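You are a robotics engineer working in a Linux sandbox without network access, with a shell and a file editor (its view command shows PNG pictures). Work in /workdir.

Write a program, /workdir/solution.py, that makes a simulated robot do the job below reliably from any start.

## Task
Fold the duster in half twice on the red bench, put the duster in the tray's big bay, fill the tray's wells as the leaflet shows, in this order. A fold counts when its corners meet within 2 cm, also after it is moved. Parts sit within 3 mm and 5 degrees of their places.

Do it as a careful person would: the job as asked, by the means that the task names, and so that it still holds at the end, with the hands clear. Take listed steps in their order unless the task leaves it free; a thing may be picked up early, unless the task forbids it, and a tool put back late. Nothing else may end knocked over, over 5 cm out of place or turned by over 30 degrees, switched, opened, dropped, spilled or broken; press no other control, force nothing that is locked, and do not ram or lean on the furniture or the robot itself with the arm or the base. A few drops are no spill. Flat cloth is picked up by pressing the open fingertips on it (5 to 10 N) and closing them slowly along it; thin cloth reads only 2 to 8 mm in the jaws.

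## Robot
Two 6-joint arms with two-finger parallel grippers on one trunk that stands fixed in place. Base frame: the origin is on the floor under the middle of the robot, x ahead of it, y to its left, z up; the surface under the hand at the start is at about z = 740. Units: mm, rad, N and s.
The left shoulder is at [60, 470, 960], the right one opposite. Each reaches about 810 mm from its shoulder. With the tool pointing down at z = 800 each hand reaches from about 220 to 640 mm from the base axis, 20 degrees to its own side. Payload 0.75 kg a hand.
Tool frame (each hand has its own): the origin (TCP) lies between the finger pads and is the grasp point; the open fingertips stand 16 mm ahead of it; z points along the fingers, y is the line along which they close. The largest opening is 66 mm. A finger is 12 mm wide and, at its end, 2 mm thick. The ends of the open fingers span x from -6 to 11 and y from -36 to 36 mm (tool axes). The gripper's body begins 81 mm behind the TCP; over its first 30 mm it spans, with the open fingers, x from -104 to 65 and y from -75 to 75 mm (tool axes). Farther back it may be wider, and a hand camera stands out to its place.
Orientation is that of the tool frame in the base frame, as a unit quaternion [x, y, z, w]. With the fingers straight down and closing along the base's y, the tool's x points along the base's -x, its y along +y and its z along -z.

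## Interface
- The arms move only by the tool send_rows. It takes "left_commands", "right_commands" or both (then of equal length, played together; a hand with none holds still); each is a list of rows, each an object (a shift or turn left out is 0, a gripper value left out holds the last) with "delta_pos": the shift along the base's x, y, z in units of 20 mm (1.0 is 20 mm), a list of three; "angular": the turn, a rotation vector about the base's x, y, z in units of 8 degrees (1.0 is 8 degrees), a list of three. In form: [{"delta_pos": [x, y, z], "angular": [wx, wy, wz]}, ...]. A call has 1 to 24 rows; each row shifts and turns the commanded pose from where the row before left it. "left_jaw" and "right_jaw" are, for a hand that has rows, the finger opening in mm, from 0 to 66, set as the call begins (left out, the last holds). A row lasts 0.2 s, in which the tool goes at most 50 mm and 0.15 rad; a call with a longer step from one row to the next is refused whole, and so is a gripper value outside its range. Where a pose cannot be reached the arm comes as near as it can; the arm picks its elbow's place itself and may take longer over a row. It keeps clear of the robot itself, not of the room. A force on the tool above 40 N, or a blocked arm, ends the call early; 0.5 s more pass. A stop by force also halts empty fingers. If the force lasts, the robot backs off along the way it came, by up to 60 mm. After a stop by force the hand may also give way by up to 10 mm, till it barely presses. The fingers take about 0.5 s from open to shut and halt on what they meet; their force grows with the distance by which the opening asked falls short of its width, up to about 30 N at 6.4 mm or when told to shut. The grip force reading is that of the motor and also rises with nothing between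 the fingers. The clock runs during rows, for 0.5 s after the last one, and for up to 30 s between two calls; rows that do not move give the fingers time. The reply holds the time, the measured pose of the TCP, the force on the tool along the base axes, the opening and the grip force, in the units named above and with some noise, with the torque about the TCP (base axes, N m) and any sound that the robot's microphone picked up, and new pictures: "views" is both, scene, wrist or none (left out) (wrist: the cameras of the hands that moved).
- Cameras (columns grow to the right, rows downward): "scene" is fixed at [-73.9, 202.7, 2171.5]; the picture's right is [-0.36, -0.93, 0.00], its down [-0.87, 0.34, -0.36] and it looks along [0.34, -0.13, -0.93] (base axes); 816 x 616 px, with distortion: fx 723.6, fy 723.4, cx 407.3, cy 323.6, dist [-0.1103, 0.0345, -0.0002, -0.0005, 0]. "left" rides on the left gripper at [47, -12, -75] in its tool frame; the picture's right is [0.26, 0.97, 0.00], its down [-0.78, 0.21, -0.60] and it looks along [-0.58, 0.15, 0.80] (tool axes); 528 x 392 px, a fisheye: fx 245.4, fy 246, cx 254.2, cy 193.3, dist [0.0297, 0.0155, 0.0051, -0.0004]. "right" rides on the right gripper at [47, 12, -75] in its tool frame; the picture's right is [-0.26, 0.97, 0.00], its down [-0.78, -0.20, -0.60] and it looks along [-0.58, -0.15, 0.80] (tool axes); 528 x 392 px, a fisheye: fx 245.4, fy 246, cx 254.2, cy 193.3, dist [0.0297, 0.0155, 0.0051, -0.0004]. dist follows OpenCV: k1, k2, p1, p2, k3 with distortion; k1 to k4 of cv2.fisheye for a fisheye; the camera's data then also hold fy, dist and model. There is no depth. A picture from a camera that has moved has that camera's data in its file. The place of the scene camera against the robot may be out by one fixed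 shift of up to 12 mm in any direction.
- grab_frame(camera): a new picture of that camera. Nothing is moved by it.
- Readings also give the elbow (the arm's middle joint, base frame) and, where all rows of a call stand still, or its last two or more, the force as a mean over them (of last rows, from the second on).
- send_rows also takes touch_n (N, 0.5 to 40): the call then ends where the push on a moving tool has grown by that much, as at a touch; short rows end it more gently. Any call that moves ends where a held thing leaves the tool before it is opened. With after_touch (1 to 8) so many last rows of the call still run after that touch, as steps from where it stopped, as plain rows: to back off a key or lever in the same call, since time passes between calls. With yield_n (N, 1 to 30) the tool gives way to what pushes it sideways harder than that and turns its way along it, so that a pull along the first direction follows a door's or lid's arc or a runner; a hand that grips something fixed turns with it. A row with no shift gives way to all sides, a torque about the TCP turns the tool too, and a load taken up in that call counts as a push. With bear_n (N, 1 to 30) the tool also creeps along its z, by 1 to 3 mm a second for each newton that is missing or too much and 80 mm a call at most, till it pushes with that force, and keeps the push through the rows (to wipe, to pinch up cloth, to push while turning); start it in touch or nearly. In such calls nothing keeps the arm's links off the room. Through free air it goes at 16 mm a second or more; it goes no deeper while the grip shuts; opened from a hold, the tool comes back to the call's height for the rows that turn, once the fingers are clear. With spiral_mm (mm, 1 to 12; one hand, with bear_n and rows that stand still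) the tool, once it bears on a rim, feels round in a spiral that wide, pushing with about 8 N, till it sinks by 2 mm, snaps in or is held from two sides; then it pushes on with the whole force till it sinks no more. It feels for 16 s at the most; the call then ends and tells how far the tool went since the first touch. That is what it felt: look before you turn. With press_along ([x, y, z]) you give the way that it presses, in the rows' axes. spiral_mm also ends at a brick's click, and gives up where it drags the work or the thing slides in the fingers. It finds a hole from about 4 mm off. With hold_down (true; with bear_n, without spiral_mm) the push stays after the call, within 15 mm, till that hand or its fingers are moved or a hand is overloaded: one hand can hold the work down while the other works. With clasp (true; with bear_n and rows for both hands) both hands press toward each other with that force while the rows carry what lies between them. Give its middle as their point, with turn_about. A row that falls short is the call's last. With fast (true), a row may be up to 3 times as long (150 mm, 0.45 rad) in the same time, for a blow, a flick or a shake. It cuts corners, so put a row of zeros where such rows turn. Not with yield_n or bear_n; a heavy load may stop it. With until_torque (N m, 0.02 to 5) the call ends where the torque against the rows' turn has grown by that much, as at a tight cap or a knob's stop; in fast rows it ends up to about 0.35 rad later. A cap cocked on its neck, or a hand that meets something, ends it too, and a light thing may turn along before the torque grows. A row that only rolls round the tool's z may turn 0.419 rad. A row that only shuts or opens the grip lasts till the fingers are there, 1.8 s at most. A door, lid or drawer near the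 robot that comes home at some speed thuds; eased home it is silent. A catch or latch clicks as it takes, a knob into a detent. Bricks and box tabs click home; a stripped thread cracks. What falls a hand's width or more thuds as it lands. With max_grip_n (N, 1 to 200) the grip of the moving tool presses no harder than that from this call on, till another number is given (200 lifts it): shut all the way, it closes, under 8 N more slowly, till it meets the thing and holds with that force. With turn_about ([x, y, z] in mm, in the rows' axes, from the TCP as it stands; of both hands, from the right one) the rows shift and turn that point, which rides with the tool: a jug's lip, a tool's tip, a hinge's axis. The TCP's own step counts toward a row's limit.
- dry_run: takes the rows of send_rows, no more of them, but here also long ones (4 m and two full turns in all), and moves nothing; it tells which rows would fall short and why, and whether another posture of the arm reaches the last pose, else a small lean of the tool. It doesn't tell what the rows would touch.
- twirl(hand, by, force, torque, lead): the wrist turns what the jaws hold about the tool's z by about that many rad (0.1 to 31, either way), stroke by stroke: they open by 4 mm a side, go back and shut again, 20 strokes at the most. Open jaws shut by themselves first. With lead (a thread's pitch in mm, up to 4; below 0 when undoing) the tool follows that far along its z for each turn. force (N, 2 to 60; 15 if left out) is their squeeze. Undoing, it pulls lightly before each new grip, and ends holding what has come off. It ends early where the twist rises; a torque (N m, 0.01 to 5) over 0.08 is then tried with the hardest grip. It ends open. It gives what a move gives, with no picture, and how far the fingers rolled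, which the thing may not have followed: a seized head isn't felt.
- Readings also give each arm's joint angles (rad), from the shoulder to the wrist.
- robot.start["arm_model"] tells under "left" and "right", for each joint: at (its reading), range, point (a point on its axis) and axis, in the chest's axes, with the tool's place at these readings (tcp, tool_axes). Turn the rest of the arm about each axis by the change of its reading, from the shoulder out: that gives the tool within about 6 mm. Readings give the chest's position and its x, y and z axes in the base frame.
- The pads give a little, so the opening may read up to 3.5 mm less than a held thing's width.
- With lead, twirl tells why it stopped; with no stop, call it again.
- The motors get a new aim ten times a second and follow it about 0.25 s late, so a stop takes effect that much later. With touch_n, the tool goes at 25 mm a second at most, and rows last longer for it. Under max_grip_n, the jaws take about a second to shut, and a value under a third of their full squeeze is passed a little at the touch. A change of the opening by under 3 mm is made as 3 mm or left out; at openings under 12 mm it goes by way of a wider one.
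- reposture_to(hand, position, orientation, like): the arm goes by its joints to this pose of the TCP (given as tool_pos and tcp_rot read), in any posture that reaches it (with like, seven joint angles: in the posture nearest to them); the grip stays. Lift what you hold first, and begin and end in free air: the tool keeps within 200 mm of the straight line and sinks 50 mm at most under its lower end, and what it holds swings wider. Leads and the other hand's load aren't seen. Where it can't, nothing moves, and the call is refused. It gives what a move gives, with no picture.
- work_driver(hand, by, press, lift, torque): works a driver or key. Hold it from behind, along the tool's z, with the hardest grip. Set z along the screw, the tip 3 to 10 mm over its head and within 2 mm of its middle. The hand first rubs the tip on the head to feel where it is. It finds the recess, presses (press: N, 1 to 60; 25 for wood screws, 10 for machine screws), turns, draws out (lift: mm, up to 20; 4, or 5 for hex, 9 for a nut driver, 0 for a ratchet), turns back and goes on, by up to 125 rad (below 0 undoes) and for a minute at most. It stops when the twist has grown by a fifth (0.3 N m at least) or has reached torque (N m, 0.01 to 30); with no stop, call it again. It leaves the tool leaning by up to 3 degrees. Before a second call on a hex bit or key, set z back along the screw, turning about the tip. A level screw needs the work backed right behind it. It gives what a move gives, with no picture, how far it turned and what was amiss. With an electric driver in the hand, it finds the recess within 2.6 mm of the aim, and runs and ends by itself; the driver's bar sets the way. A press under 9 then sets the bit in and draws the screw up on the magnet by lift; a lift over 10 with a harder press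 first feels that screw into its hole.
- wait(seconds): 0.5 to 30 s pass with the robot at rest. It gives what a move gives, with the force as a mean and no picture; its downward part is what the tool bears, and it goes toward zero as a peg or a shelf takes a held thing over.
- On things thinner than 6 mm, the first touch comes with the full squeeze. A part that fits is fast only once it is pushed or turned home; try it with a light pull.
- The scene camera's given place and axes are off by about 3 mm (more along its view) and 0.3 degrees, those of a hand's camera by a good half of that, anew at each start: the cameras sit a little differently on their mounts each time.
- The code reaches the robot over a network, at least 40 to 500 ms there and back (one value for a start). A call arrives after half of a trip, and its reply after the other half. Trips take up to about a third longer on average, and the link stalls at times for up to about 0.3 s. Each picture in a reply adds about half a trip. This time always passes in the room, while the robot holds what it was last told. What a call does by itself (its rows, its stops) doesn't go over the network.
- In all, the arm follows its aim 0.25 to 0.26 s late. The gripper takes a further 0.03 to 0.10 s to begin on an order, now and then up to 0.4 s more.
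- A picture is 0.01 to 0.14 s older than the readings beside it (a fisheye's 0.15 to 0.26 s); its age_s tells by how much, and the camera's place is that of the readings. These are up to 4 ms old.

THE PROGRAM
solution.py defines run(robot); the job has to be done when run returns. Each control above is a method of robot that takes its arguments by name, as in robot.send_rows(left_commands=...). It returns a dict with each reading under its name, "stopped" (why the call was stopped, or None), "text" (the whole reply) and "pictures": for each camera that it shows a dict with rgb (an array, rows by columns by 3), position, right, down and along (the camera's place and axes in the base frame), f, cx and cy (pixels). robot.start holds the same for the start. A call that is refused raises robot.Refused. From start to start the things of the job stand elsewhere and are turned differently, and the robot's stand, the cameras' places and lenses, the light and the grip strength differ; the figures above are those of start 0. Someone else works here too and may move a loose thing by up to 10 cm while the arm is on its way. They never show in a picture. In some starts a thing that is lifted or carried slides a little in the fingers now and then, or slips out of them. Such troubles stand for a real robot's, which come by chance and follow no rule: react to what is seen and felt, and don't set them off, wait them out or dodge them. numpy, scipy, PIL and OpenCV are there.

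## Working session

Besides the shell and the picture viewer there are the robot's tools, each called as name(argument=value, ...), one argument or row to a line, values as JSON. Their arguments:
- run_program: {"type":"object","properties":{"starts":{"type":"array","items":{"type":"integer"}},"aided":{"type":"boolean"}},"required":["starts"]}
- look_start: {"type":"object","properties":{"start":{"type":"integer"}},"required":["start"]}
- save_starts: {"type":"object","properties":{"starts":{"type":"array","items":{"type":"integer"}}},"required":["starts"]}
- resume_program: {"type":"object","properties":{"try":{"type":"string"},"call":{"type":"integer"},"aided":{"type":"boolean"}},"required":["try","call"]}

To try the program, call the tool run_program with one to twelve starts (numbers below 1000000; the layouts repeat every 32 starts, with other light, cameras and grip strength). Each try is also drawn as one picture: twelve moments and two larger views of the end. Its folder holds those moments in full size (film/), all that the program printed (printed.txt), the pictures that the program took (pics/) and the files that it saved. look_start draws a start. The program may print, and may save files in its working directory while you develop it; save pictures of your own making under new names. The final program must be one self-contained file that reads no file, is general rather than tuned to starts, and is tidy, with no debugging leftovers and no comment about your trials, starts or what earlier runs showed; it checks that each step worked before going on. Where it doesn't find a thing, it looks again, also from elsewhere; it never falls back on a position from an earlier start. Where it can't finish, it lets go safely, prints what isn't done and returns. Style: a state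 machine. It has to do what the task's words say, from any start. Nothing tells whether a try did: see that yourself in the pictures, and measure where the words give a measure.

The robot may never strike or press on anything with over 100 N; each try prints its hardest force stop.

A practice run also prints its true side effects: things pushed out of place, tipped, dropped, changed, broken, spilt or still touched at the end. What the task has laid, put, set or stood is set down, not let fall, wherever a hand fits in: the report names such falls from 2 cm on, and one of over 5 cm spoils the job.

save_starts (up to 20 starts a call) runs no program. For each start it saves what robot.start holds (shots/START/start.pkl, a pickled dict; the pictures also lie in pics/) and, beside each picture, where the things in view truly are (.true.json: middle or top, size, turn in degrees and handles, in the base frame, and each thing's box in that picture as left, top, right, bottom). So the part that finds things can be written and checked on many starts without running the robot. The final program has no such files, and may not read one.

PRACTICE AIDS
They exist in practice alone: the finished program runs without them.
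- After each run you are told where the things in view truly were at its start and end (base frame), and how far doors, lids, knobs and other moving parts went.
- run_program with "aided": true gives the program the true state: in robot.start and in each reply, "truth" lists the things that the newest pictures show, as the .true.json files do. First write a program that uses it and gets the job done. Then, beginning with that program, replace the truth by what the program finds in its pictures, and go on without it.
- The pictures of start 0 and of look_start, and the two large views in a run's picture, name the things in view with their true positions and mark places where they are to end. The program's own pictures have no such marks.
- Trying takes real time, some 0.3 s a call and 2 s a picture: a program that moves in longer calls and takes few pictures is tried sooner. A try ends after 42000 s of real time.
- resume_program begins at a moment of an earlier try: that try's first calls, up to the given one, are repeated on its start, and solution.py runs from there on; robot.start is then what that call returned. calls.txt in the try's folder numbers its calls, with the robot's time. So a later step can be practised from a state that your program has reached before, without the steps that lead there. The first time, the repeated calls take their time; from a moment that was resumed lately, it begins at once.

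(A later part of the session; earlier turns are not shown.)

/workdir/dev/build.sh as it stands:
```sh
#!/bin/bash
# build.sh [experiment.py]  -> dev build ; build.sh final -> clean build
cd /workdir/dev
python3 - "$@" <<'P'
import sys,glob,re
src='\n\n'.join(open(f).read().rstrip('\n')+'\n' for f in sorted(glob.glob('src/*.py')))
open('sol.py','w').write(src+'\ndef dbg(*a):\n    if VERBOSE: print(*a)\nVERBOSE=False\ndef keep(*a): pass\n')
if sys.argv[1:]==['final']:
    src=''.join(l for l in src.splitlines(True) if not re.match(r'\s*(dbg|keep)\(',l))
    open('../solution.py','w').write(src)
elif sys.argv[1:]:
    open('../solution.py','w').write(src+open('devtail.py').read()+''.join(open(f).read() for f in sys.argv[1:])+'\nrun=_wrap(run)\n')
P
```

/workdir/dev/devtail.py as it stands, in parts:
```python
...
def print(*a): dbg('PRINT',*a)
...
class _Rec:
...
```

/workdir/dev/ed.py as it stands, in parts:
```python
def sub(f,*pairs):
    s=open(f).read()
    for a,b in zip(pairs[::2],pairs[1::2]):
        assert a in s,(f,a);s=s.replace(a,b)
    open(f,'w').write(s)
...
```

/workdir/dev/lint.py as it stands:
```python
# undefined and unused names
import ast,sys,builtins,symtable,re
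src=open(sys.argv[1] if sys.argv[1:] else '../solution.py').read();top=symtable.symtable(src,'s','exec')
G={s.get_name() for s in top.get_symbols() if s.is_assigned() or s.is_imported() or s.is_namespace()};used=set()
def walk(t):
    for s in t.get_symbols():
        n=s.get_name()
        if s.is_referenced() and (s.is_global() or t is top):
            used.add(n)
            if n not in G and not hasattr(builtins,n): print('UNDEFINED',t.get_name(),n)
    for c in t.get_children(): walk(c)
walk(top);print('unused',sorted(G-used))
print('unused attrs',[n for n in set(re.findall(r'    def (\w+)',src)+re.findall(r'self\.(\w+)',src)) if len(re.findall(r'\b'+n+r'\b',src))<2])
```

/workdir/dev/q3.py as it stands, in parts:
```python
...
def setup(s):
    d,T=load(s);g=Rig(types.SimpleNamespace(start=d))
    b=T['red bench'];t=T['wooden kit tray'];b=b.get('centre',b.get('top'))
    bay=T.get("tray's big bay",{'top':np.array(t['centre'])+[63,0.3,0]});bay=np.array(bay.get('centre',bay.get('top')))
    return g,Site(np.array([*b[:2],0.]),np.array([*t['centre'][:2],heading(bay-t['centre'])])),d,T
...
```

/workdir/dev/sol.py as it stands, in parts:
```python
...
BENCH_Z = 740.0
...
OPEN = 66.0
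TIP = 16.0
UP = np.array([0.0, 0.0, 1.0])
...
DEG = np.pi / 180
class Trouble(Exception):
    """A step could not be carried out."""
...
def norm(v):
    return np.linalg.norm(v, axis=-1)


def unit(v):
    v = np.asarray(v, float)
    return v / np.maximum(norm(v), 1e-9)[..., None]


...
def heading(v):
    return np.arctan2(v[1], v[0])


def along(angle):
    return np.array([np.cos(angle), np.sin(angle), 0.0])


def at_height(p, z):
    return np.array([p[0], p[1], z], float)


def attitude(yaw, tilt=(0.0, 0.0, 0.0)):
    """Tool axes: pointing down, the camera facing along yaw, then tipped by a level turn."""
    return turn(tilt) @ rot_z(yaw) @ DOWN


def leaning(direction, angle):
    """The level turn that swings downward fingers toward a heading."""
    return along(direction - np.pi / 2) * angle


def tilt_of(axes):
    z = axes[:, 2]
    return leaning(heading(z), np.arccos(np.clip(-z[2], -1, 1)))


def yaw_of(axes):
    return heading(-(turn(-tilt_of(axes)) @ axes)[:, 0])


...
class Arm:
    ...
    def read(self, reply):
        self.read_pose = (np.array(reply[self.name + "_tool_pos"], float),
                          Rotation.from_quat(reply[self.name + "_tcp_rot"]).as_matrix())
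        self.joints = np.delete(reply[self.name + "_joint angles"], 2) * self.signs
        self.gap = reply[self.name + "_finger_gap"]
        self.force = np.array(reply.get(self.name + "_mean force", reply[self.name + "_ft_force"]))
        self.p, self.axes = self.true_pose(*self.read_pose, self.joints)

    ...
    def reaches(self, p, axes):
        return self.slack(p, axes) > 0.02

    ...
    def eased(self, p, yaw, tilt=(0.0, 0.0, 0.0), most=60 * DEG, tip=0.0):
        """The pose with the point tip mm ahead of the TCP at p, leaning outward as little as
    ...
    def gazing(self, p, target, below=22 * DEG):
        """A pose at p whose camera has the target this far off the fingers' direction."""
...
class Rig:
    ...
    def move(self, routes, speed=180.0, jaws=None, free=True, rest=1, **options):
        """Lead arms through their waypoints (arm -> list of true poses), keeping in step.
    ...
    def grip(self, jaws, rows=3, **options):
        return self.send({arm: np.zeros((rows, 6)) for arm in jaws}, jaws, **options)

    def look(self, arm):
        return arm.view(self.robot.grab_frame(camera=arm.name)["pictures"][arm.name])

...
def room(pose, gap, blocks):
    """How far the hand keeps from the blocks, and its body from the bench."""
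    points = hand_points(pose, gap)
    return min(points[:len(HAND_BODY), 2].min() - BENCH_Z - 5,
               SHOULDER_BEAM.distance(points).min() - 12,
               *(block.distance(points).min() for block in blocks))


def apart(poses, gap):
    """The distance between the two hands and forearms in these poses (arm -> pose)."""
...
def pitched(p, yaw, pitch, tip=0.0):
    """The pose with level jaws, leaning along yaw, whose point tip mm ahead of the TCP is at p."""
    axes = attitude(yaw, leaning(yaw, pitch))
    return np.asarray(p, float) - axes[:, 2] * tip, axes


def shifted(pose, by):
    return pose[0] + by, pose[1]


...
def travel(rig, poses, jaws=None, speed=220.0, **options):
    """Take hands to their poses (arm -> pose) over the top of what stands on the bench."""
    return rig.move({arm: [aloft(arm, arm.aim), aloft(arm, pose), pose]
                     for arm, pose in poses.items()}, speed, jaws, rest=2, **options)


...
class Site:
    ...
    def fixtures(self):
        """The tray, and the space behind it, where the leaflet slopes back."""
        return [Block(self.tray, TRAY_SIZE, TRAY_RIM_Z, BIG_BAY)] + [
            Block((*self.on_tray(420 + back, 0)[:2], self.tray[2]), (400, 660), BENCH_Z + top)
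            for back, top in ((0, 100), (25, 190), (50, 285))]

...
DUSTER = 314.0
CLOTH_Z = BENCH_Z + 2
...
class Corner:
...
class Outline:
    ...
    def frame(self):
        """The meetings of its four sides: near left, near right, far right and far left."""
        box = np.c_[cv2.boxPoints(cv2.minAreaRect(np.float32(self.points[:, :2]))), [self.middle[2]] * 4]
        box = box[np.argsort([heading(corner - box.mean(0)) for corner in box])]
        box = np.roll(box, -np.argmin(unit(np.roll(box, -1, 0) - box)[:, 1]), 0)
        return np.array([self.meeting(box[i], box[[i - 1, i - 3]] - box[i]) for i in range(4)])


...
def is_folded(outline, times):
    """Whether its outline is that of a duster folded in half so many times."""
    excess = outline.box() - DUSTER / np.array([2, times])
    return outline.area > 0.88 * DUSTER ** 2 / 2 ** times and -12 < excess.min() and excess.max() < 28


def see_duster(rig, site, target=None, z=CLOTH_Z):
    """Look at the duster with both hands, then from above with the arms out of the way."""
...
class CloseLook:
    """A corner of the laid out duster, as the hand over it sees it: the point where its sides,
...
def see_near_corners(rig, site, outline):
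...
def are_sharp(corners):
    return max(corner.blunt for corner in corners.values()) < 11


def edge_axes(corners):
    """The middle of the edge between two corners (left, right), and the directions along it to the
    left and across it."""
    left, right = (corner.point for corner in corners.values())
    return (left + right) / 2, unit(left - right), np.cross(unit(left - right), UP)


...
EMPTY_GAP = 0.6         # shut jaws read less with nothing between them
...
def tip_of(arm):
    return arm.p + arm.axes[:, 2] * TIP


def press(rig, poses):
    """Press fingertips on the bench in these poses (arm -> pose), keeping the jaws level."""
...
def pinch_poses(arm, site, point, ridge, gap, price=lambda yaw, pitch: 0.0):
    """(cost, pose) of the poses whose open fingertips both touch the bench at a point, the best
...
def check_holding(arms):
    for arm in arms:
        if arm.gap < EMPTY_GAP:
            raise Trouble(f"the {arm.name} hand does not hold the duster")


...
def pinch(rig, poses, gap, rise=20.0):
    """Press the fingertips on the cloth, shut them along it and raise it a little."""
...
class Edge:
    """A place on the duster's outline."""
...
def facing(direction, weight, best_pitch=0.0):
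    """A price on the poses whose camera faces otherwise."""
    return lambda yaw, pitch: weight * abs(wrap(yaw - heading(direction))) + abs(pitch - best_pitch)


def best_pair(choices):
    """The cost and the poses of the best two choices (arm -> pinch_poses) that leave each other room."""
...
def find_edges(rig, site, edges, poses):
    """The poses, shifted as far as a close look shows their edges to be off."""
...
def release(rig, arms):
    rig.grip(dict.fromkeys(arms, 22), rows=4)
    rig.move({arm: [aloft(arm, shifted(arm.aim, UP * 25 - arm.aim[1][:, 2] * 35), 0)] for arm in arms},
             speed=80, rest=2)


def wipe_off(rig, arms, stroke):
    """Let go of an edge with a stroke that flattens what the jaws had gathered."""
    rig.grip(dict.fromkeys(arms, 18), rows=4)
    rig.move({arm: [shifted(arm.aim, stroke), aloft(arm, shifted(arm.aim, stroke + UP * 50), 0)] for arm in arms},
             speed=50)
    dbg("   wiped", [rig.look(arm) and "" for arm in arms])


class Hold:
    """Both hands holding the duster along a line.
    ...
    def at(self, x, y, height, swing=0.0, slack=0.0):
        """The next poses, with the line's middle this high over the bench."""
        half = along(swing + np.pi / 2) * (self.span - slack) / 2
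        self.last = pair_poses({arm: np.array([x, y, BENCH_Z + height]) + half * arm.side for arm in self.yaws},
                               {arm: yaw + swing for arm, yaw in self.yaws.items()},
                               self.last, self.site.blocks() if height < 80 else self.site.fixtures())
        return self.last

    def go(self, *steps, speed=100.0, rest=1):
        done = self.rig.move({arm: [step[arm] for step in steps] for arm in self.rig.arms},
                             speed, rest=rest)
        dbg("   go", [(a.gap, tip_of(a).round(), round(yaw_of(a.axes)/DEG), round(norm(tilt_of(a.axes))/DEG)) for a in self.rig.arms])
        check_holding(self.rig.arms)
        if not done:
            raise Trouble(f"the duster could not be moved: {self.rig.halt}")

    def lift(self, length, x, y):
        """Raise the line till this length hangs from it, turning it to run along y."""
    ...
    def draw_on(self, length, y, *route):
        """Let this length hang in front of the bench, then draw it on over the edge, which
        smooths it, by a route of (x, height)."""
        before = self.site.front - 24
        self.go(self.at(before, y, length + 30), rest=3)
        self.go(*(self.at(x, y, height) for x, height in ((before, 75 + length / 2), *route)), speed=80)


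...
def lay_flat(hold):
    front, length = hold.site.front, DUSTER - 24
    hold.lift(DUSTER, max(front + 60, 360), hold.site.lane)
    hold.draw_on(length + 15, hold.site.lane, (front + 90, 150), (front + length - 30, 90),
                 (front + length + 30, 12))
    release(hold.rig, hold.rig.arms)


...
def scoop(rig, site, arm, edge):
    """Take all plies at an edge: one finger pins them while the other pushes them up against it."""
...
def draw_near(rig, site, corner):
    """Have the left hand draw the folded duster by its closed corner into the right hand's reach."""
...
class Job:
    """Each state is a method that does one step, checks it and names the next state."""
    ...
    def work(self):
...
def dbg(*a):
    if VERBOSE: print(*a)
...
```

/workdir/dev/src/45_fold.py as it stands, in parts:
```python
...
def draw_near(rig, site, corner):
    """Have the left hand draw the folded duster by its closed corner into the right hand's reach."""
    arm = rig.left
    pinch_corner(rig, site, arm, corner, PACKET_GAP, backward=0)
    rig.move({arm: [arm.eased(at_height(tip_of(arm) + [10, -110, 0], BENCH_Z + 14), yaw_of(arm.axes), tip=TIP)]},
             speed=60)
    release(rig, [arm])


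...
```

```bash
cd /workdir/dev; cat q3.py | head -30; cat src/27_room.py; sed -n '/^class Site/,/^def /p' src/35_survey.py
```

```text
import sol,types,sys
from sol import *
from lib import load
def setup(s):
    d,T=load(s);g=Rig(types.SimpleNamespace(start=d))
    b=T['red bench'];t=T['wooden kit tray'];b=b.get('centre',b.get('top'))
    bay=T.get("tray's big bay",{'top':np.array(t['centre'])+[63,0.3,0]});bay=np.array(bay.get('centre',bay.get('top')))
    return g,Site(np.array([*b[:2],0.]),np.array([*t['centre'][:2],heading(bay-t['centre'])])),d,T
if __name__=='__main__':
  for s in range(32):
    g,site,d,T=setup(s);v=View(d['pictures']['scene']);x,y=site.strip
    ys=np.arange(0,500,5);p=v.project(np.c_[np.full(100,x),ys,np.full(100,742)]);ok=(p[:,0]>2)&(p[:,1]<613)
    print(s,int(site.front),site.tray[:2].astype(int),round(site.tray[2]/DEG,1),int(site.lane),int(y),'vis',ys[ok].max(),end=' | ')
# ---------------------------------------------------------------- room for the hands

@dataclass
class Block:
    """An upright obstacle: its place (x, y, yaw), its diameter or two sides, its top, and the
    middle and size of a hollow in it."""
    place: tuple
    size: tuple
    top: float
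    hollow: tuple = None

    def distance(self, points):
        points = to_local(self.place, points)
        beyond = np.maximum(outside_by(points, 0, 0, *self.size), points[..., 2] - self.top)
        return np.maximum(beyond, -outside_by(points, *self.hollow)) if self.hollow else beyond


SHOULDER_BEAM = Block((60, 0, 0), (244, 1200), 865)
TRAVEL_Z = BENCH_Z + 160


def lattice(*spans, step):
    return box_corners(*(np.linspace(a, b, 2 + int((b - a) / step)) for a, b in spans))


# The hand behind the fingers in tool axes: rail, camera, bracket and wrist.
HAND_BOXES = np.array([((-35, 35), (-76, 76), (-110, -68)), ((35, 66), (-30, 30), (-110, -70)),
                       ((-133, -35), (-28, 28), (-145, -85)), ((-38, 38), (-38, 38), (-235, -110))])
FOREARM_RADIUS = 45.0
HAND_BODY = np.concatenate([lattice(*box, step=28) for box in HAND_BOXES])
FINGER_BODY = np.concatenate([(piece[:, None] + piece[None])[np.triu_indices(len(piece))] / 2
                              for piece in FINGER])


def hand_points(pose, gap):
    finger = FINGER_BODY + [0, gap / 2, 0]
    return pose[0] + np.r_[HAND_BODY, finger, finger * [1, -1, 1]] @ pose[1].T


def room(pose, gap, blocks):
    """How far the hand keeps from the blocks, and its body from the bench."""
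    points = hand_points(pose, gap)
    return min(points[:len(HAND_BODY), 2].min() - BENCH_Z - 5,
               SHOULDER_BEAM.distance(points).min() - 12,
               *(block.distance(points).min() for block in blocks))


def apart(poses, gap):
    """The distance between the two hands and forearms in these poses (arm -> pose)."""
    def forearm(arm):
        return arm.chain(arm.solve(*poses[arm]))[:2]

    distances = []
    for arm, other in itertools.permutations(poses):
        points = hand_points(poses[other], gap)
        own = (points - poses[arm][0]) @ poses[arm][1]
        beyond = np.maximum(HAND_BOXES[..., 0] - own[:, None], own[:, None] - HAND_BOXES[..., 1])
        distances += [(norm(np.maximum(beyond, 0)) + np.minimum(beyond.max(-1), 0)).min(),
                      segment_distance(points, *forearm(arm)).min() - FOREARM_RADIUS,
                      segment_distance(np.linspace(*forearm(other), 12), *forearm(arm)).min()
                      - 2 * FOREARM_RADIUS]
    return min(distances)


def pitched(p, yaw, pitch, tip=0.0):
    """The pose with level jaws, leaning along yaw, whose point tip mm ahead of the TCP is at p."""
    axes = attitude(yaw, leaning(yaw, pitch))
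    return np.asarray(p, float) - axes[:, 2] * tip, axes


def shifted(pose, by):
    return pose[0] + by, pose[1]


def best_pose(arm, p, cost, gap, blocks, tip=0.0, margin=8.0, yaws=np.arange(-180, 180, 7.5) * DEG,
              also=lambda pose: True):
    """The pose with level jaws at p of the least cost(yaw, pitch) that has reach and room."""
    choices = itertools.product(yaws, np.arange(-50, 51, 5) * DEG)
    for price, yaw, pitch in sorted((cost(*choice), *choice) for choice in choices):
        if price == np.inf:
            break
        pose = pitched(p, yaw, pitch, tip)
        if (arm.stretch(*pose) < 595 and room(pose, gap, blocks) > margin and arm.reaches(*pose)
                and also(pose)):
            return pose
    return None


def pair_poses(tips, yaws, before, blocks):
    """Poses of both hands with their fingertips at tips: as near to upright, to their yaws and
    to the poses before as reach and room allow."""
    arms = list(tips)
    yaws = {arm: arm.bearing(tips[arm]) + np.clip(wrap(yaws[arm] - arm.bearing(tips[arm])), -2.6, 2.6)
            for arm in arms}
    weights = np.tile([1.3, 1.3, 1.2], 2)
    last = np.concatenate([tilt_of(before[arm][1]) for arm in arms])
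    away = np.concatenate([leaning(heading(along(arm.bearing(tips[arm])) + unit(tips[other] - tips[arm])), 0.7)
                           for arm, other in itertools.permutations(arms)])

    def poses(values):
        axes = {arm: attitude(yaws[arm] + swing, (x, y, 0))
                for arm, (x, y, swing) in zip(arms, values.reshape(2, 3))}
        return {arm: (tips[arm] - axes[arm][:, 2] * TIP, axes[arm]) for arm in arms}

    def shortfalls(values):
        pair = poses(values)
        return np.maximum([26 - apart(pair, 22)] + [
            short for arm, pose in pair.items() for short in (
                11 - room(pose, 22, blocks), 12 - 150 * arm.slack(*pose), arm.stretch(*pose) - 588)], 0)

    for first in (last, away):
        values = least_squares(lambda v: np.r_[weights * v, 0.5 * (v - last), 0.4 * shortfalls(v)],
                               first + 0.01, diff_step=1e-4, xtol=3e-3, ftol=1e-3, max_nfev=30).x
        if shortfalls(values).max() < 7:
            return poses(values)
    raise Trouble("the hands have no room to hold the duster there")


def aloft(arm, pose, z=TRAVEL_Z):
    """The pose raised to at least this height, drawn in toward the shoulder if it has to be."""
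    p = at_height(pose[0], max(pose[0][2], z))
    for back in range(0, 90, 10):
        if arm.slack(p - along(arm.bearing(p)) * back, pose[1]) > -0.02:
            return p - along(arm.bearing(p)) * back, pose[1]
    return p, pose[1]


def travel(rig, poses, jaws=None, speed=220.0, **options):
    """Take hands to their poses (arm -> pose) over the top of what stands on the bench."""
    return rig.move({arm: [aloft(arm, arm.aim), aloft(arm, pose), pose]
                     for arm, pose in poses.items()}, speed, jaws, rest=2, **options)
class Site:
    """Where the bench, the tray and the parts are."""

    def __init__(self, bench, tray):
        self.bench, self.tray = bench, tray
        self.parts = {}
        self.filled = []

    def on_bench(self, x, y, z=BENCH_Z):
        return to_world(self.bench, (x, y, z))

    def on_tray(self, x, y, z=TRAY_PLATE_Z):
        return to_world(self.tray, (x, y, z))

    @property
    def front(self):
        """The x of the bench's near edge."""
        return self.on_bench(-BENCH_SIZE[0] / 2, -self.bench[1])[0]

    @property
    def lane(self):
        """The y at which the duster is worked on: beside the tray, where both hands reach."""
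        return max(45.0, to_world(self.tray, TRAY_OUTER_EDGES[:, 0])[:, 1].max() + DUSTER / 2 + 20)

    @property
    def strip(self):
        """Where the once folded duster is laid: the x of its open edge, and the y of its middle at
        which the left hand just reaches its right end."""
        x = max(self.front + 25, 285)
        return x, LEFT_SHOULDER[1] - np.sqrt(WRIST_REACH ** 2 - (x - LEFT_SHOULDER[0]) ** 2) + DUSTER / 2 - 8

    def floor(self, p):
        """The height of the surface under a place."""
        p = to_local(self.tray, p)
        if outside_by(p, *BIG_BAY) < 0:
            return TRAY_FLOOR_Z
        return TRAY_PLATE_Z if outside_by(p, 0, 0, *TRAY_SIZE) < 0 else BENCH_Z

    def fixtures(self):
        """The tray, and the space behind it, where the leaflet slopes back."""
        return [Block(self.tray, TRAY_SIZE, TRAY_RIM_Z, BIG_BAY)] + [
            Block((*self.on_tray(420 + back, 0)[:2], self.tray[2]), (400, 660), BENCH_Z + top)
            for back, top in ((0, 100), (25, 190), (50, 285))]

    def blocks(self, but=None):
        return self.fixtures() + [part.block() for name, part in self.parts.items() if name != but]


def take_views(rig, poses):
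```

```bash
cd /workdir/dev; ./build.sh; cat > q5.py <<'E'
from q3 import *
g,site,d,T=setup(0)
print([ (a.low.round(2).tolist(),a.high.round(2).tolist()) for a in g.arms][:1])
def lip(p,h,t,s):
    ax=attitude(h+s*np.pi/2,leaning(h,t));return np.array(p,float)-ax[:,2]*TIP,ax
for front in (240,340):
  for arm,ys in ((g.left,(190,260)),(g.right,(-100,-20))):
    for y in ys:
      for s in (1,-1):
        out=[]
        for h in (-45,-30,-15,0,15,30,45):
            ok=[t for t in range(0,91,5) if arm.reaches(*lip((front,y,738),h*DEG,t*DEG,s))]
            out.append(f'{h}:{min(ok)}-{max(ok)}' if ok else f'{h}:x')
        print(front,arm.name,y,'cam',s,*out)
import collections
R=[]
for s in range(32):
    g,site,d,T=setup(s);R.append((int(site.front),int(site.tray[0]-178-site.front),int(site.tray[1]+116)))
print(sorted(R));print(T['red bench'])
E
python3 q5.py
```

```text
[([-3.05, -1.82, 0.03, -3.05, -1.83, -3.05], [3.05, 1.22, 3.11, 3.05, 2.2, 3.05])]
240 left 190 cam 1 -45:0-10 -30:0-15 -15:0-25 0:0-45 15:0-90 30:10-85 45:0-80
240 left 190 cam -1 -45:0-10 -30:0-15 -15:0-25 0:0-45 15:0-90 30:0-85 45:0-80
240 left 260 cam 1 -45:0-5 -30:0-5 -15:0-10 0:0-25 15:0-90 30:0-90 45:5-90
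240 left 260 cam -1 -45:0-5 -30:0-5 -15:0-10 0:0-25 15:0-90 30:0-90 45:0-90
240 right -100 cam 1 -45:0-65 -30:0-75 -15:0-85 0:0-75 15:0-35 30:0-30 45:0-20
240 right -100 cam -1 -45:0-65 -30:5-75 -15:0-85 0:0-75 15:0-35 30:0-30 45:0-20
240 right -20 cam 1 -45:0-45 -30:0-55 -15:0-70 0:0-80 15:0-50 30:0-35 45:0-30
240 right -20 cam -1 -45:0-45 -30:5-55 -15:15-70 0:0-80 15:0-50 30:0-35 45:0-25
340 left 190 cam 1 -45:0-15 -30:0-15 -15:0-25 0:0-30 15:0-60 30:0-85 45:10-80
340 left 190 cam -1 -45:0-15 -30:0-15 -15:0-25 0:0-30 15:0-60 30:0-85 45:0-80
340 left 260 cam 1 -45:0-10 -30:0-10 -15:0-15 0:0-25 15:0-35 30:0-90 45:10-85
340 left 260 cam -1 -45:0-10 -30:0-10 -15:0-15 0:0-25 15:0-35 30:0-90 45:0-85
340 right -100 cam 1 -45:0-60 -30:0-75 -15:0-80 0:0-45 15:0-35 30:0-30 45:0-20
340 right -100 cam -1 -45:5-60 -30:15-75 -15:0-80 0:0-45 15:0-35 30:0-25 45:0-20
340 right -20 cam 1 -45:0-35 -30:0-50 -15:0-65 0:0-60 15:0-45 30:0-35 45:0-30
340 right -20 cam -1 -45:0-35 -30:15-50 -15:0-65 0:0-60 15:0-45 30:0-30 45:0-30
[(240, 50, -339), (240, 50, -289), (240, 50, -289), (240, 50, -289), (240, 50, -289), (240, 50, -289), (240, 50, -289), (240, 50, -289), (240, 50, -289), (240, 50, -289), (240, 50, -239), (240, 50, -239), (240, 50, -189), (240, 50, -189), (240, 50, -189), (240, 50, -189), (240, 50, -189), (240, 50, -189), (240, 50, -189), (240, 50, -189), (240, 50, -189), (240, 50, -189), (240, 50, -189), (240, 50, -189), (240, 50, -189), (240, 50, -139), (290, 50, -289), (290, 50, -239), (290, 50, -239), (290, 50, -189), (290, 50, -189), (340, 50, -239)]
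{'name': 'red bench', 'top': [590.0, 0.0, 740.0], 'size': [1280.0, 680.0], 'yaw': -90.0}
```

View /workdir/start0/pics/000_scene.png

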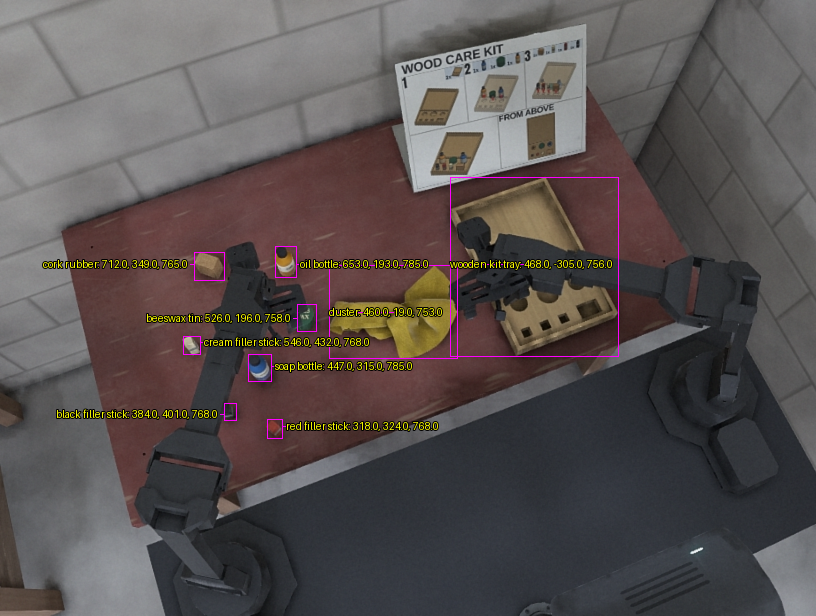

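```bash
cd /workdir/dev; cat > exp28.py <<'E'

import json
def TC(): return np.array(_Rec.me.truth['duster']['own_corners'])
def rec(tag,**k): dbg('REC',json.dumps(dict(tag=tag,C=TC().round(1).tolist(),**{a:(np.round(b,1).tolist() if isinstance(b,np.ndarray) else b) for a,b in k.items()})))
F1S={'A':(22,21,6,0,0),'B':(16,15,6,0,0),'C':(22,21,22,0,0),'D':(30,29,30,0,0),'E':(22,32,6,14,0),'F':(22,32,4,14,1),'G':(30,44,4,18,1)}
def f1(rig,site,corners,v,margin):
    gap,bite,height,rev,prs=F1S[v]
    _, way, ahead = edge_axes(corners)
    edges = {arm: Edge(corner.point - way * arm.side * margin, ahead) for arm, corner in corners.items()}
    _, poses = best_pair({arm: edge.poses(arm, site, bite - gap / 2, facing(-way * arm.side, 10)) for arm, edge in edges.items()})
    poses=find_edges(rig, site, edges, poses);rec('before',v=v,margin=margin)
    pinch(rig, poses, gap);rec('pinched',v=v,gaps=[a.gap for a in rig.arms],tips=np.array([tip_of(a) for a in rig.arms]))
    if min(a.gap for a in rig.arms)<EMPTY_GAP:
        [rig.look(a) for a in rig.arms]
        rig.move({a:[shifted(p,UP*5-ahead*gap/2)] for a,p in poses.items()},speed=50);release(rig,rig.arms)
        raise Trouble('empty')
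    hold=Hold(rig, site, DUSTER - 2 * margin - 3)
    length,(x,y)=DUSTER-bite,site.strip;x+=8
    hold.lift(length, site.front + 60, site.lane)
    hold.draw_on(length, y, (site.front + 90, 150), (x + length - 40, 100))
    hold.go(*(hold.at(x + a, y, h) for a, h in ((165, 112), (105, 98), (65, 55))),speed=80, rest=2)
    ends = {arm: CloseLook(rig.look(arm), site, np.array([x, y + arm.side * DUSTER / 2, CLOTH_Z]),np.array([along(0), along(-arm.side * np.pi / 2)])) for arm in rig.arms}
    rec('over',v=v,ends=np.array([e.point for e in ends.values()]),blunt=np.array([min(e.blunt,99) for e in ends.values()]))
    middle, way, ahead = edge_axes(ends)
    if not are_sharp(ends) or abs(2 * norm(ends[rig.left].point - middle) - DUSTER) > 20:
        lay_flat(hold)
        raise Trouble("the duster's trailing edge did not lie flat")
    t=bite-prs*gap/2
    steps=[(t+4,20),(t,height)] if height<20 else [(t+height**2/280,height)]*2
    if rev: steps=[(t-rev*.6,rev+8),(t,height+2)]
    for a,h in steps: hold.go(hold.at(*(middle + ahead * a)[:2], h, heading(ahead)), speed=60, rest=2)
    if prs: press(rig,{a:shifted(p,-UP*(height)) for a,p in hold.last.items()})
    [rig.look(a) for a in rig.arms];rec('down',v=v,tips=np.array([tip_of(a) for a in rig.arms]))
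    rig.grip(dict.fromkeys(rig.arms,gap+3 if prs else 50),rows=5)
    rig.move({a:[shifted(p,UP*50)] for a,p in hold.last.items()},speed=60,rest=2)
    [rig.look(a) for a in rig.arms];rec('F1',v=v,margin=margin)
def f2(rig,site,corners,gap,bite,at,plough,zw):
    global SCOOP_GAP,SCOOP_BITE
    SCOOP_GAP,SCOOP_BITE=gap,bite
    arm, watcher = rig.arms
    _, way, ahead = edge_axes(corners)
    edge = Edge(corners[watcher].point + ahead * at, way)
    start, end = edge.point + way * bite, corners[arm].point + ahead * at - way * (bite + 2)
    arc = [arm.eased(start + (end - start) * share + UP * (9 + 96 * np.sin(share * np.pi) ** 0.8), heading(ahead),
                     leaning(heading(ahead), 18 * DEG) + leaning(heading(way), 10 * DEG * share), tip=TIP) for share in np.linspace(0, 1, 11)]
    lookout = watcher.gazing(edge.point - way * 210 + UP * 160, edge.point)
    if not all(arc) or not lookout: raise Trouble("the folded duster lies out of reach")
    travel(rig, {watcher: lookout});rec('strip',p=[gap,bite,at,plough,zw])
    scoop(rig, site, arm, edge)
    rig.move({arm: arc[1:6]}, speed=70, rest=2);rig.look(watcher);rec('carried',gap=arm.gap)
    rig.move({arm: arc[6:]}, speed=70);rig.look(arm);rec('down2',tip=tip_of(arm))
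    check_holding([arm])
    if plough: wipe_off(rig,[arm],way*42)
    else:
        rig.grip({arm:50},rows=5);rig.move({arm:[shifted(arm.aim,UP*50)]},speed=60,rest=2)
    K=corners[arm].point
    over=arm.eased(K+(ahead-way)*25+UP*75,heading(ahead-way),tip=TIP)
    rig.move({arm:[over]},jaws={arm:OPEN},rest=3);rig.look(arm);rec('F2')
    for n,(a0,a1) in enumerate(((38,20),(100,100))):
        pin=pinch_poses(watcher,site,K+ahead*(a0+7)-way*135,heading(way),14,facing(way,1,35*DEG))
        s,e=K+ahead*a0-way*80,K+ahead*a1+way*15
        P=lambda q,z:pitched(at_height(q,z),heading(-way),21*DEG,TIP)
        pin=next((p for _,p in pin if apart({watcher:p,arm:P(s,745)},24)>12),None)
        if not pin or not arm.reaches(*P(s,745)): dbg('no pin');break
        if n==0: travel(rig,{arm:P(s+way*30,800),watcher:shifted(pin,UP*30)},jaws={arm:24,watcher:14})
        else: rig.move({arm:[P(s+way*30,800)],watcher:[shifted(pin,UP*30)]},jaws={arm:24,watcher:14})
        press(rig,{watcher:shifted(pin,UP*2)})
        rig.move({arm:[P(s,770)]});rig.move({arm:[P(s,zw+2)]},speed=50,free=False)
        dbg('  wipe',tip_of(arm),arm.force)
        rig.move({arm:[P((s+e)/2,zw+2)]},speed=50,free=False);dbg('  wipe',tip_of(arm),arm.force);rig.look(arm)
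        rig.move({arm:[P(e,zw+2),P(e+way*10,800)]},speed=50)
        rig.move({watcher:[shifted(pin,UP*30),shifted(pin,UP*50-way*50)]},speed=80)
        rig.move({arm:[over]},jaws={arm:OPEN},rest=3);rig.look(arm);rec('W%d'%n)
class Job3(Job):
    STATES={k:(999 if v[0]>11 else v[0],v[1]) for k,v in Job.STATES.items()}
    def fold_once(s):
        corners = see_near_corners(s.rig, s.site, s.outline)
        if not are_sharp(corners): return "spread"
        s.n=getattr(s,'n',RNG.integers(7))+1;v='AFBECGD'[s.n%7]
        f1(s.rig,s.site,corners,v,16 if v in 'FG' else int(RNG.choice([16,36])))
        return 'check_strip'
    def fold_again(s):
        C=TC();D=np.sort(norm(C[:,None]-C)[np.triu_indices(4,1)])
        corners = see_near_corners(s.rig, s.site, s.outline);rec('seen')
        if D[1]>14: return 'spread'
        f2(s.rig,s.site,corners,*[(42,32),(34,24)][RNG.integers(2)],int(RNG.choice([35,65])),int(RNG.integers(2)),int(RNG.choice([741,744])))
        return 'read_duster'
    def read_duster(s): return 'done' if s.rig.robot.tt>LIMIT else Job.read_duster(s)
LIMIT=1500
def run(robot):
    global RNG
    RNG=np.random.default_rng(int(abs(robot.start['left_tool_pos'][0])*1000+robot.start['right_tool_pos'][2]*10))
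    Job3(robot).work()
E
./build.sh exp28.py; python3 lint.py | head
```

```text
UNDEFINED fold_once RNG
UNDEFINED fold_again RNG
unused ['_b64', '_time', '_zl', 'lattice', 'restore']
unused attrs ['__getattr__']
```

```bash
cd /workdir/dev; cat > q5.py <<'E'
from q3 import *
for st in (0,4,9):
  g,site,d,T=setup(st);arm,watcher=g.arms;x,y=site.strip;K=np.array([x+8,y+157,742]);way,ahead=along(np.pi/2),along(0)
  for a0,a1 in ((38,20),(100,100)):
    pin=pinch_poses(watcher,site,K+ahead*(a0+7)-way*135,heading(way),14,facing(way,1,35*DEG))
    s,e=K+ahead*a0-way*80,K+ahead*a1+way*15
    P=lambda q,z:pitched(at_height(q,z),heading(-way),21*DEG,TIP)
    n=len(pin);pin=next((p for _,p in pin if apart({watcher:p,arm:P(s,745)},24)>12),None)
    print(st,K,n,pin and (round(yaw_of(pin[1])/DEG),round(norm(tilt_of(pin[1]))/DEG)),arm.reaches(*P(s,745)),arm.reaches(*P(e,745)),room(P(e,745),24,site.fixtures()))
  corners={a:Corner(np.array([x,site.lane+a.side*157,742]),0,None,0) for a in g.arms}
  edges = {a: Edge(c.point - way * a.side * 16, ahead) for a, c in corners.items()}
  print(best_pair({a: e.poses(a, site, 8, facing(-way * a.side, 10)) for a, e in edges.items()})[0])
E
python3 q5.py
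```

```text
0 [293.   263.19 742.  ] 27 None True True 43.0
0 [293.   263.19 742.  ] 10 None True True 56.63563200876956
10.691917158453265
4 [323.   277.43 742.  ] 11 None True True 56.63563200876956
4 [323.   277.43 742.  ] 0 None True True 56.63563200876956
10.691917158453265
9 [373.   306.35 742.  ] 0 None True True 56.63563200876956
9 [373.   306.35 742.  ] 0 None True True 56.63563200876956
10.691917158453265
```

```bash
cd /workdir/dev; cat > q5.py <<'E'
from q3 import *
for st in (0,4,9):
  g,site,d,T=setup(st);arm,watcher=g.arms;x,y=site.strip;K=np.array([x+8+30,y+157-100,742]);way,ahead=along(np.pi/2),along(0)
  for a0,a1 in ((38,20),(100,100)):
    pin=pinch_poses(watcher,site,K+ahead*(a0+7)-way*135,heading(way),14,facing(way,1,35*DEG))
    s,e=K+ahead*a0-way*80,K+ahead*a1+way*15
    for t in (21,28,35):
      P=lambda q,z:pitched(at_height(q,z),heading(-way),t*DEG,TIP)
      print(st,a0,t,sorted([(round(apart({watcher:p,arm:P(s,745)},24)),round(yaw_of(p[1])/DEG),round(norm(tilt_of(p[1]))/DEG)) for _,p in pin])[-3:],arm.reaches(*P(s,745)),round(room(P(e,745),24,site.fixtures())))
E
python3 q5.py
```

```text
0 38 21 [(-9, -102, 28), (-9, -78, 28), (-8, -90, 28)] True 57
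0 38 28 [(2, -54, 28), (4, -78, 28), (5, -90, 28)] True 45
0 38 35 [(16, -102, 28), (18, -78, 28), (20, -90, 28)] True 33
0 100 21 [(-9, -102, 28), (-9, -78, 28), (-8, -90, 28)] True 57
0 100 28 [(2, -66, 28), (4, -78, 28), (5, -90, 28)] True 45
0 100 35 [(16, -102, 28), (18, -78, 28), (20, -90, 28)] True 33
4 38 21 [(-9, -102, 28), (-9, -78, 28), (-8, -90, 28)] True 57
4 38 28 [(2, -66, 28), (4, -78, 28), (5, -90, 28)] True 45
4 38 35 [(16, -102, 28), (18, -78, 28), (20, -90, 28)] True 33
4 100 21 [(-10, -114, 28), (-9, -102, 28), (-8, -90, 28)] True 57
4 100 28 [(-1, -114, 28), (2, -102, 28), (5, -90, 28)] True 45
4 100 35 [(13, -114, 28), (16, -102, 28), (20, -90, 28)] True 33
9 38 21 [(-14, -138, 28), (-10, -114, 28), (-9, -102, 28)] True 57
9 38 28 [(-5, -138, 28), (-1, -114, 28), (2, -102, 28)] True 45
9 38 35 [(7, -138, 28), (13, -114, 28), (16, -102, 28)] True 33
9 100 21 [(-27, 42, 42), (-27, 54, 42), (-26, 66, 42)] True 57
9 100 28 [(-28, 42, 42), (-25, 54, 42), (-22, 66, 42)] True 45
9 100 35 [(-23, 54, 42), (-21, 66, 42), (-17, 42, 42)] True 33
```

```bash
cd /workdir/dev; sed -i 's/for t in (21,28,35)/for t in (-21,-28,-35)/; s/heading(-way),t\*DEG/heading(way),t*DEG/' q5.py; python3 q5.py | grep " 38 "
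python3 - <<'E'
s=open('exp28.py').read()
a=s.index("    for n,(a0,a1) in enumerate");b=s.index("class Job3")
s=s[:a]+'''    if RNG.integers(2):
        d=unit(way-ahead*.25);p,ax=pitched(at_height(K+ahead*32-way*56,743),heading(d)-np.pi/2,0,TIP)
        rig.move({arm:[(p+UP*25,ax)]},jaws={arm:0});press(rig,{arm:(p,ax)});rig.look(arm)
        for gp in (16,32,48,64): rig.move({arm:[shifted(arm.aim,d*(8+4*(gp<20)))]},jaws={arm:gp},free=False)
        rig.look(arm);rig.move({arm:[(p+UP*40+d*32,ax)]},speed=60)
        rig.move({arm:[over]},jaws={arm:OPEN},rest=3);rig.look(arm);rec('S')
    o=see_duster(rig,site)
    if not is_folded(o,2): return
    draw_near(rig,site,max(o.corners(), key=lambda corner: corner.point @ [1, -1, 0]))
    o=see_duster(rig,site);F=o.frame();K=F[0];way,ahead=unit(F[0]-F[1]),unit(F[3]-F[0]);rec('near')
    over=arm.eased(K+(ahead-way)*25+UP*75,heading(ahead-way),tip=TIP)
    for n,(a0,a1) in enumerate(((38,20),(60,45))):
        pin=pinch_poses(watcher,site,K+ahead*(a0+7)-way*135,heading(way),14,facing(-way,1,-28*DEG))
        s,e=K+ahead*a0-way*80,K+ahead*a1+way*15
        P=lambda q,z:pitched(at_height(q,z),heading(way),-28*DEG,TIP)
        pin=next((p for _,p in pin if apart({watcher:p,arm:P(s,745)},24)>10),None)
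        if not pin or not arm.reaches(*P(s,745)): dbg('no pin');break
        if n==0: travel(rig,{arm:P(s+way*50,800),watcher:shifted(pin,UP*30)},jaws={arm:24,watcher:14})
        else: rig.move({arm:[P(s+way*50,800)]},jaws={arm:24});rig.move({watcher:[shifted(pin,UP*30)]})
        press(rig,{watcher:shifted(pin,UP*2)})
        rig.move({arm:[P(s+way*5,765)]});rig.move({arm:[P(s,zw+3)]},speed=50,free=False)
        dbg('  wipe',tip_of(arm),arm.force)
        rig.move({arm:[P((s+e)/2,zw+3)]},speed=50,free=False);dbg('  wipe',tip_of(arm),arm.force);rig.look(arm)
        rig.move({arm:[P(e,zw+3),P(e+way*10,800)]},speed=50)
        rig.move({watcher:[shifted(pin,UP*30),shifted(pin,UP*70-way*160-ahead*20)]},speed=80)
        rig.move({arm:[over]},jaws={arm:OPEN},rest=3);rig.look(arm);rec('W%d'%n)
'''+s[b:]
open('exp28.py','w').write(s)
from ed import *
E
cat ed.py
```

```text
0 38 -21 [(13, 114, 42), (15, 102, 42), (19, 90, 42)] True 47
0 38 -28 [(24, 114, 42), (26, 102, 42), (30, 90, 42)] True 27
0 38 -35 [(38, 114, 42), (41, 102, 42), (45, 90, 42)] True 6
4 38 -21 [(15, 102, 42), (16, 78, 42), (19, 90, 42)] True 47
4 38 -28 [(26, 78, 42), (26, 102, 42), (30, 90, 42)] True 27
4 38 -35 [(41, 78, 42), (41, 102, 42), (45, 90, 42)] True 6
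9 38 -21 [(12, 66, 42), (16, 78, 42), (19, 90, 42)] True 47
9 38 -28 [(24, 66, 42), (26, 78, 42), (30, 90, 42)] True 27
9 38 -35 [(38, 66, 42), (41, 78, 42), (45, 90, 42)] True 6
def sub(f,*pairs):
    s=open(f).read()
    for a,b in zip(pairs[::2],pairs[1::2]):
        assert a in s,(f,a);s=s.replace(a,b)
    open(f,'w').write(s)
def cut(f,a,b,new):
    s=open(f).read();i=s.index(a);j=s.index(b,i) if b else len(s)
    open(f,'w').write(s[:i]+new+s[j:])
```

```bash
cd /workdir/dev; python3 - <<'E'
from ed import *
sub('exp28.py',"facing(-way,1,-28*DEG)","facing(way,1,35*DEG)","heading(way),-28*DEG,TIP","heading(way),-21*DEG,TIP")
sub('src/45_fold.py','''    rig.move({arm: [arm.eased(at_height(tip_of(arm) + [10, -110, 0], BENCH_Z + 14), yaw_of(arm.axes), tip=TIP)]},
             speed=60)
''','''    pose = arm.eased(at_height(tip_of(arm) + [10, -110, 0], BENCH_Z + 14), yaw_of(arm.axes), tip=TIP)
    rig.move({arm: [pose or arm.aim]}, speed=60)
''')
E
./build.sh exp28.py; python3 lint.py | head -3
```

```text
UNDEFINED f2 RNG
UNDEFINED fold_once RNG
UNDEFINED fold_again RNG
```

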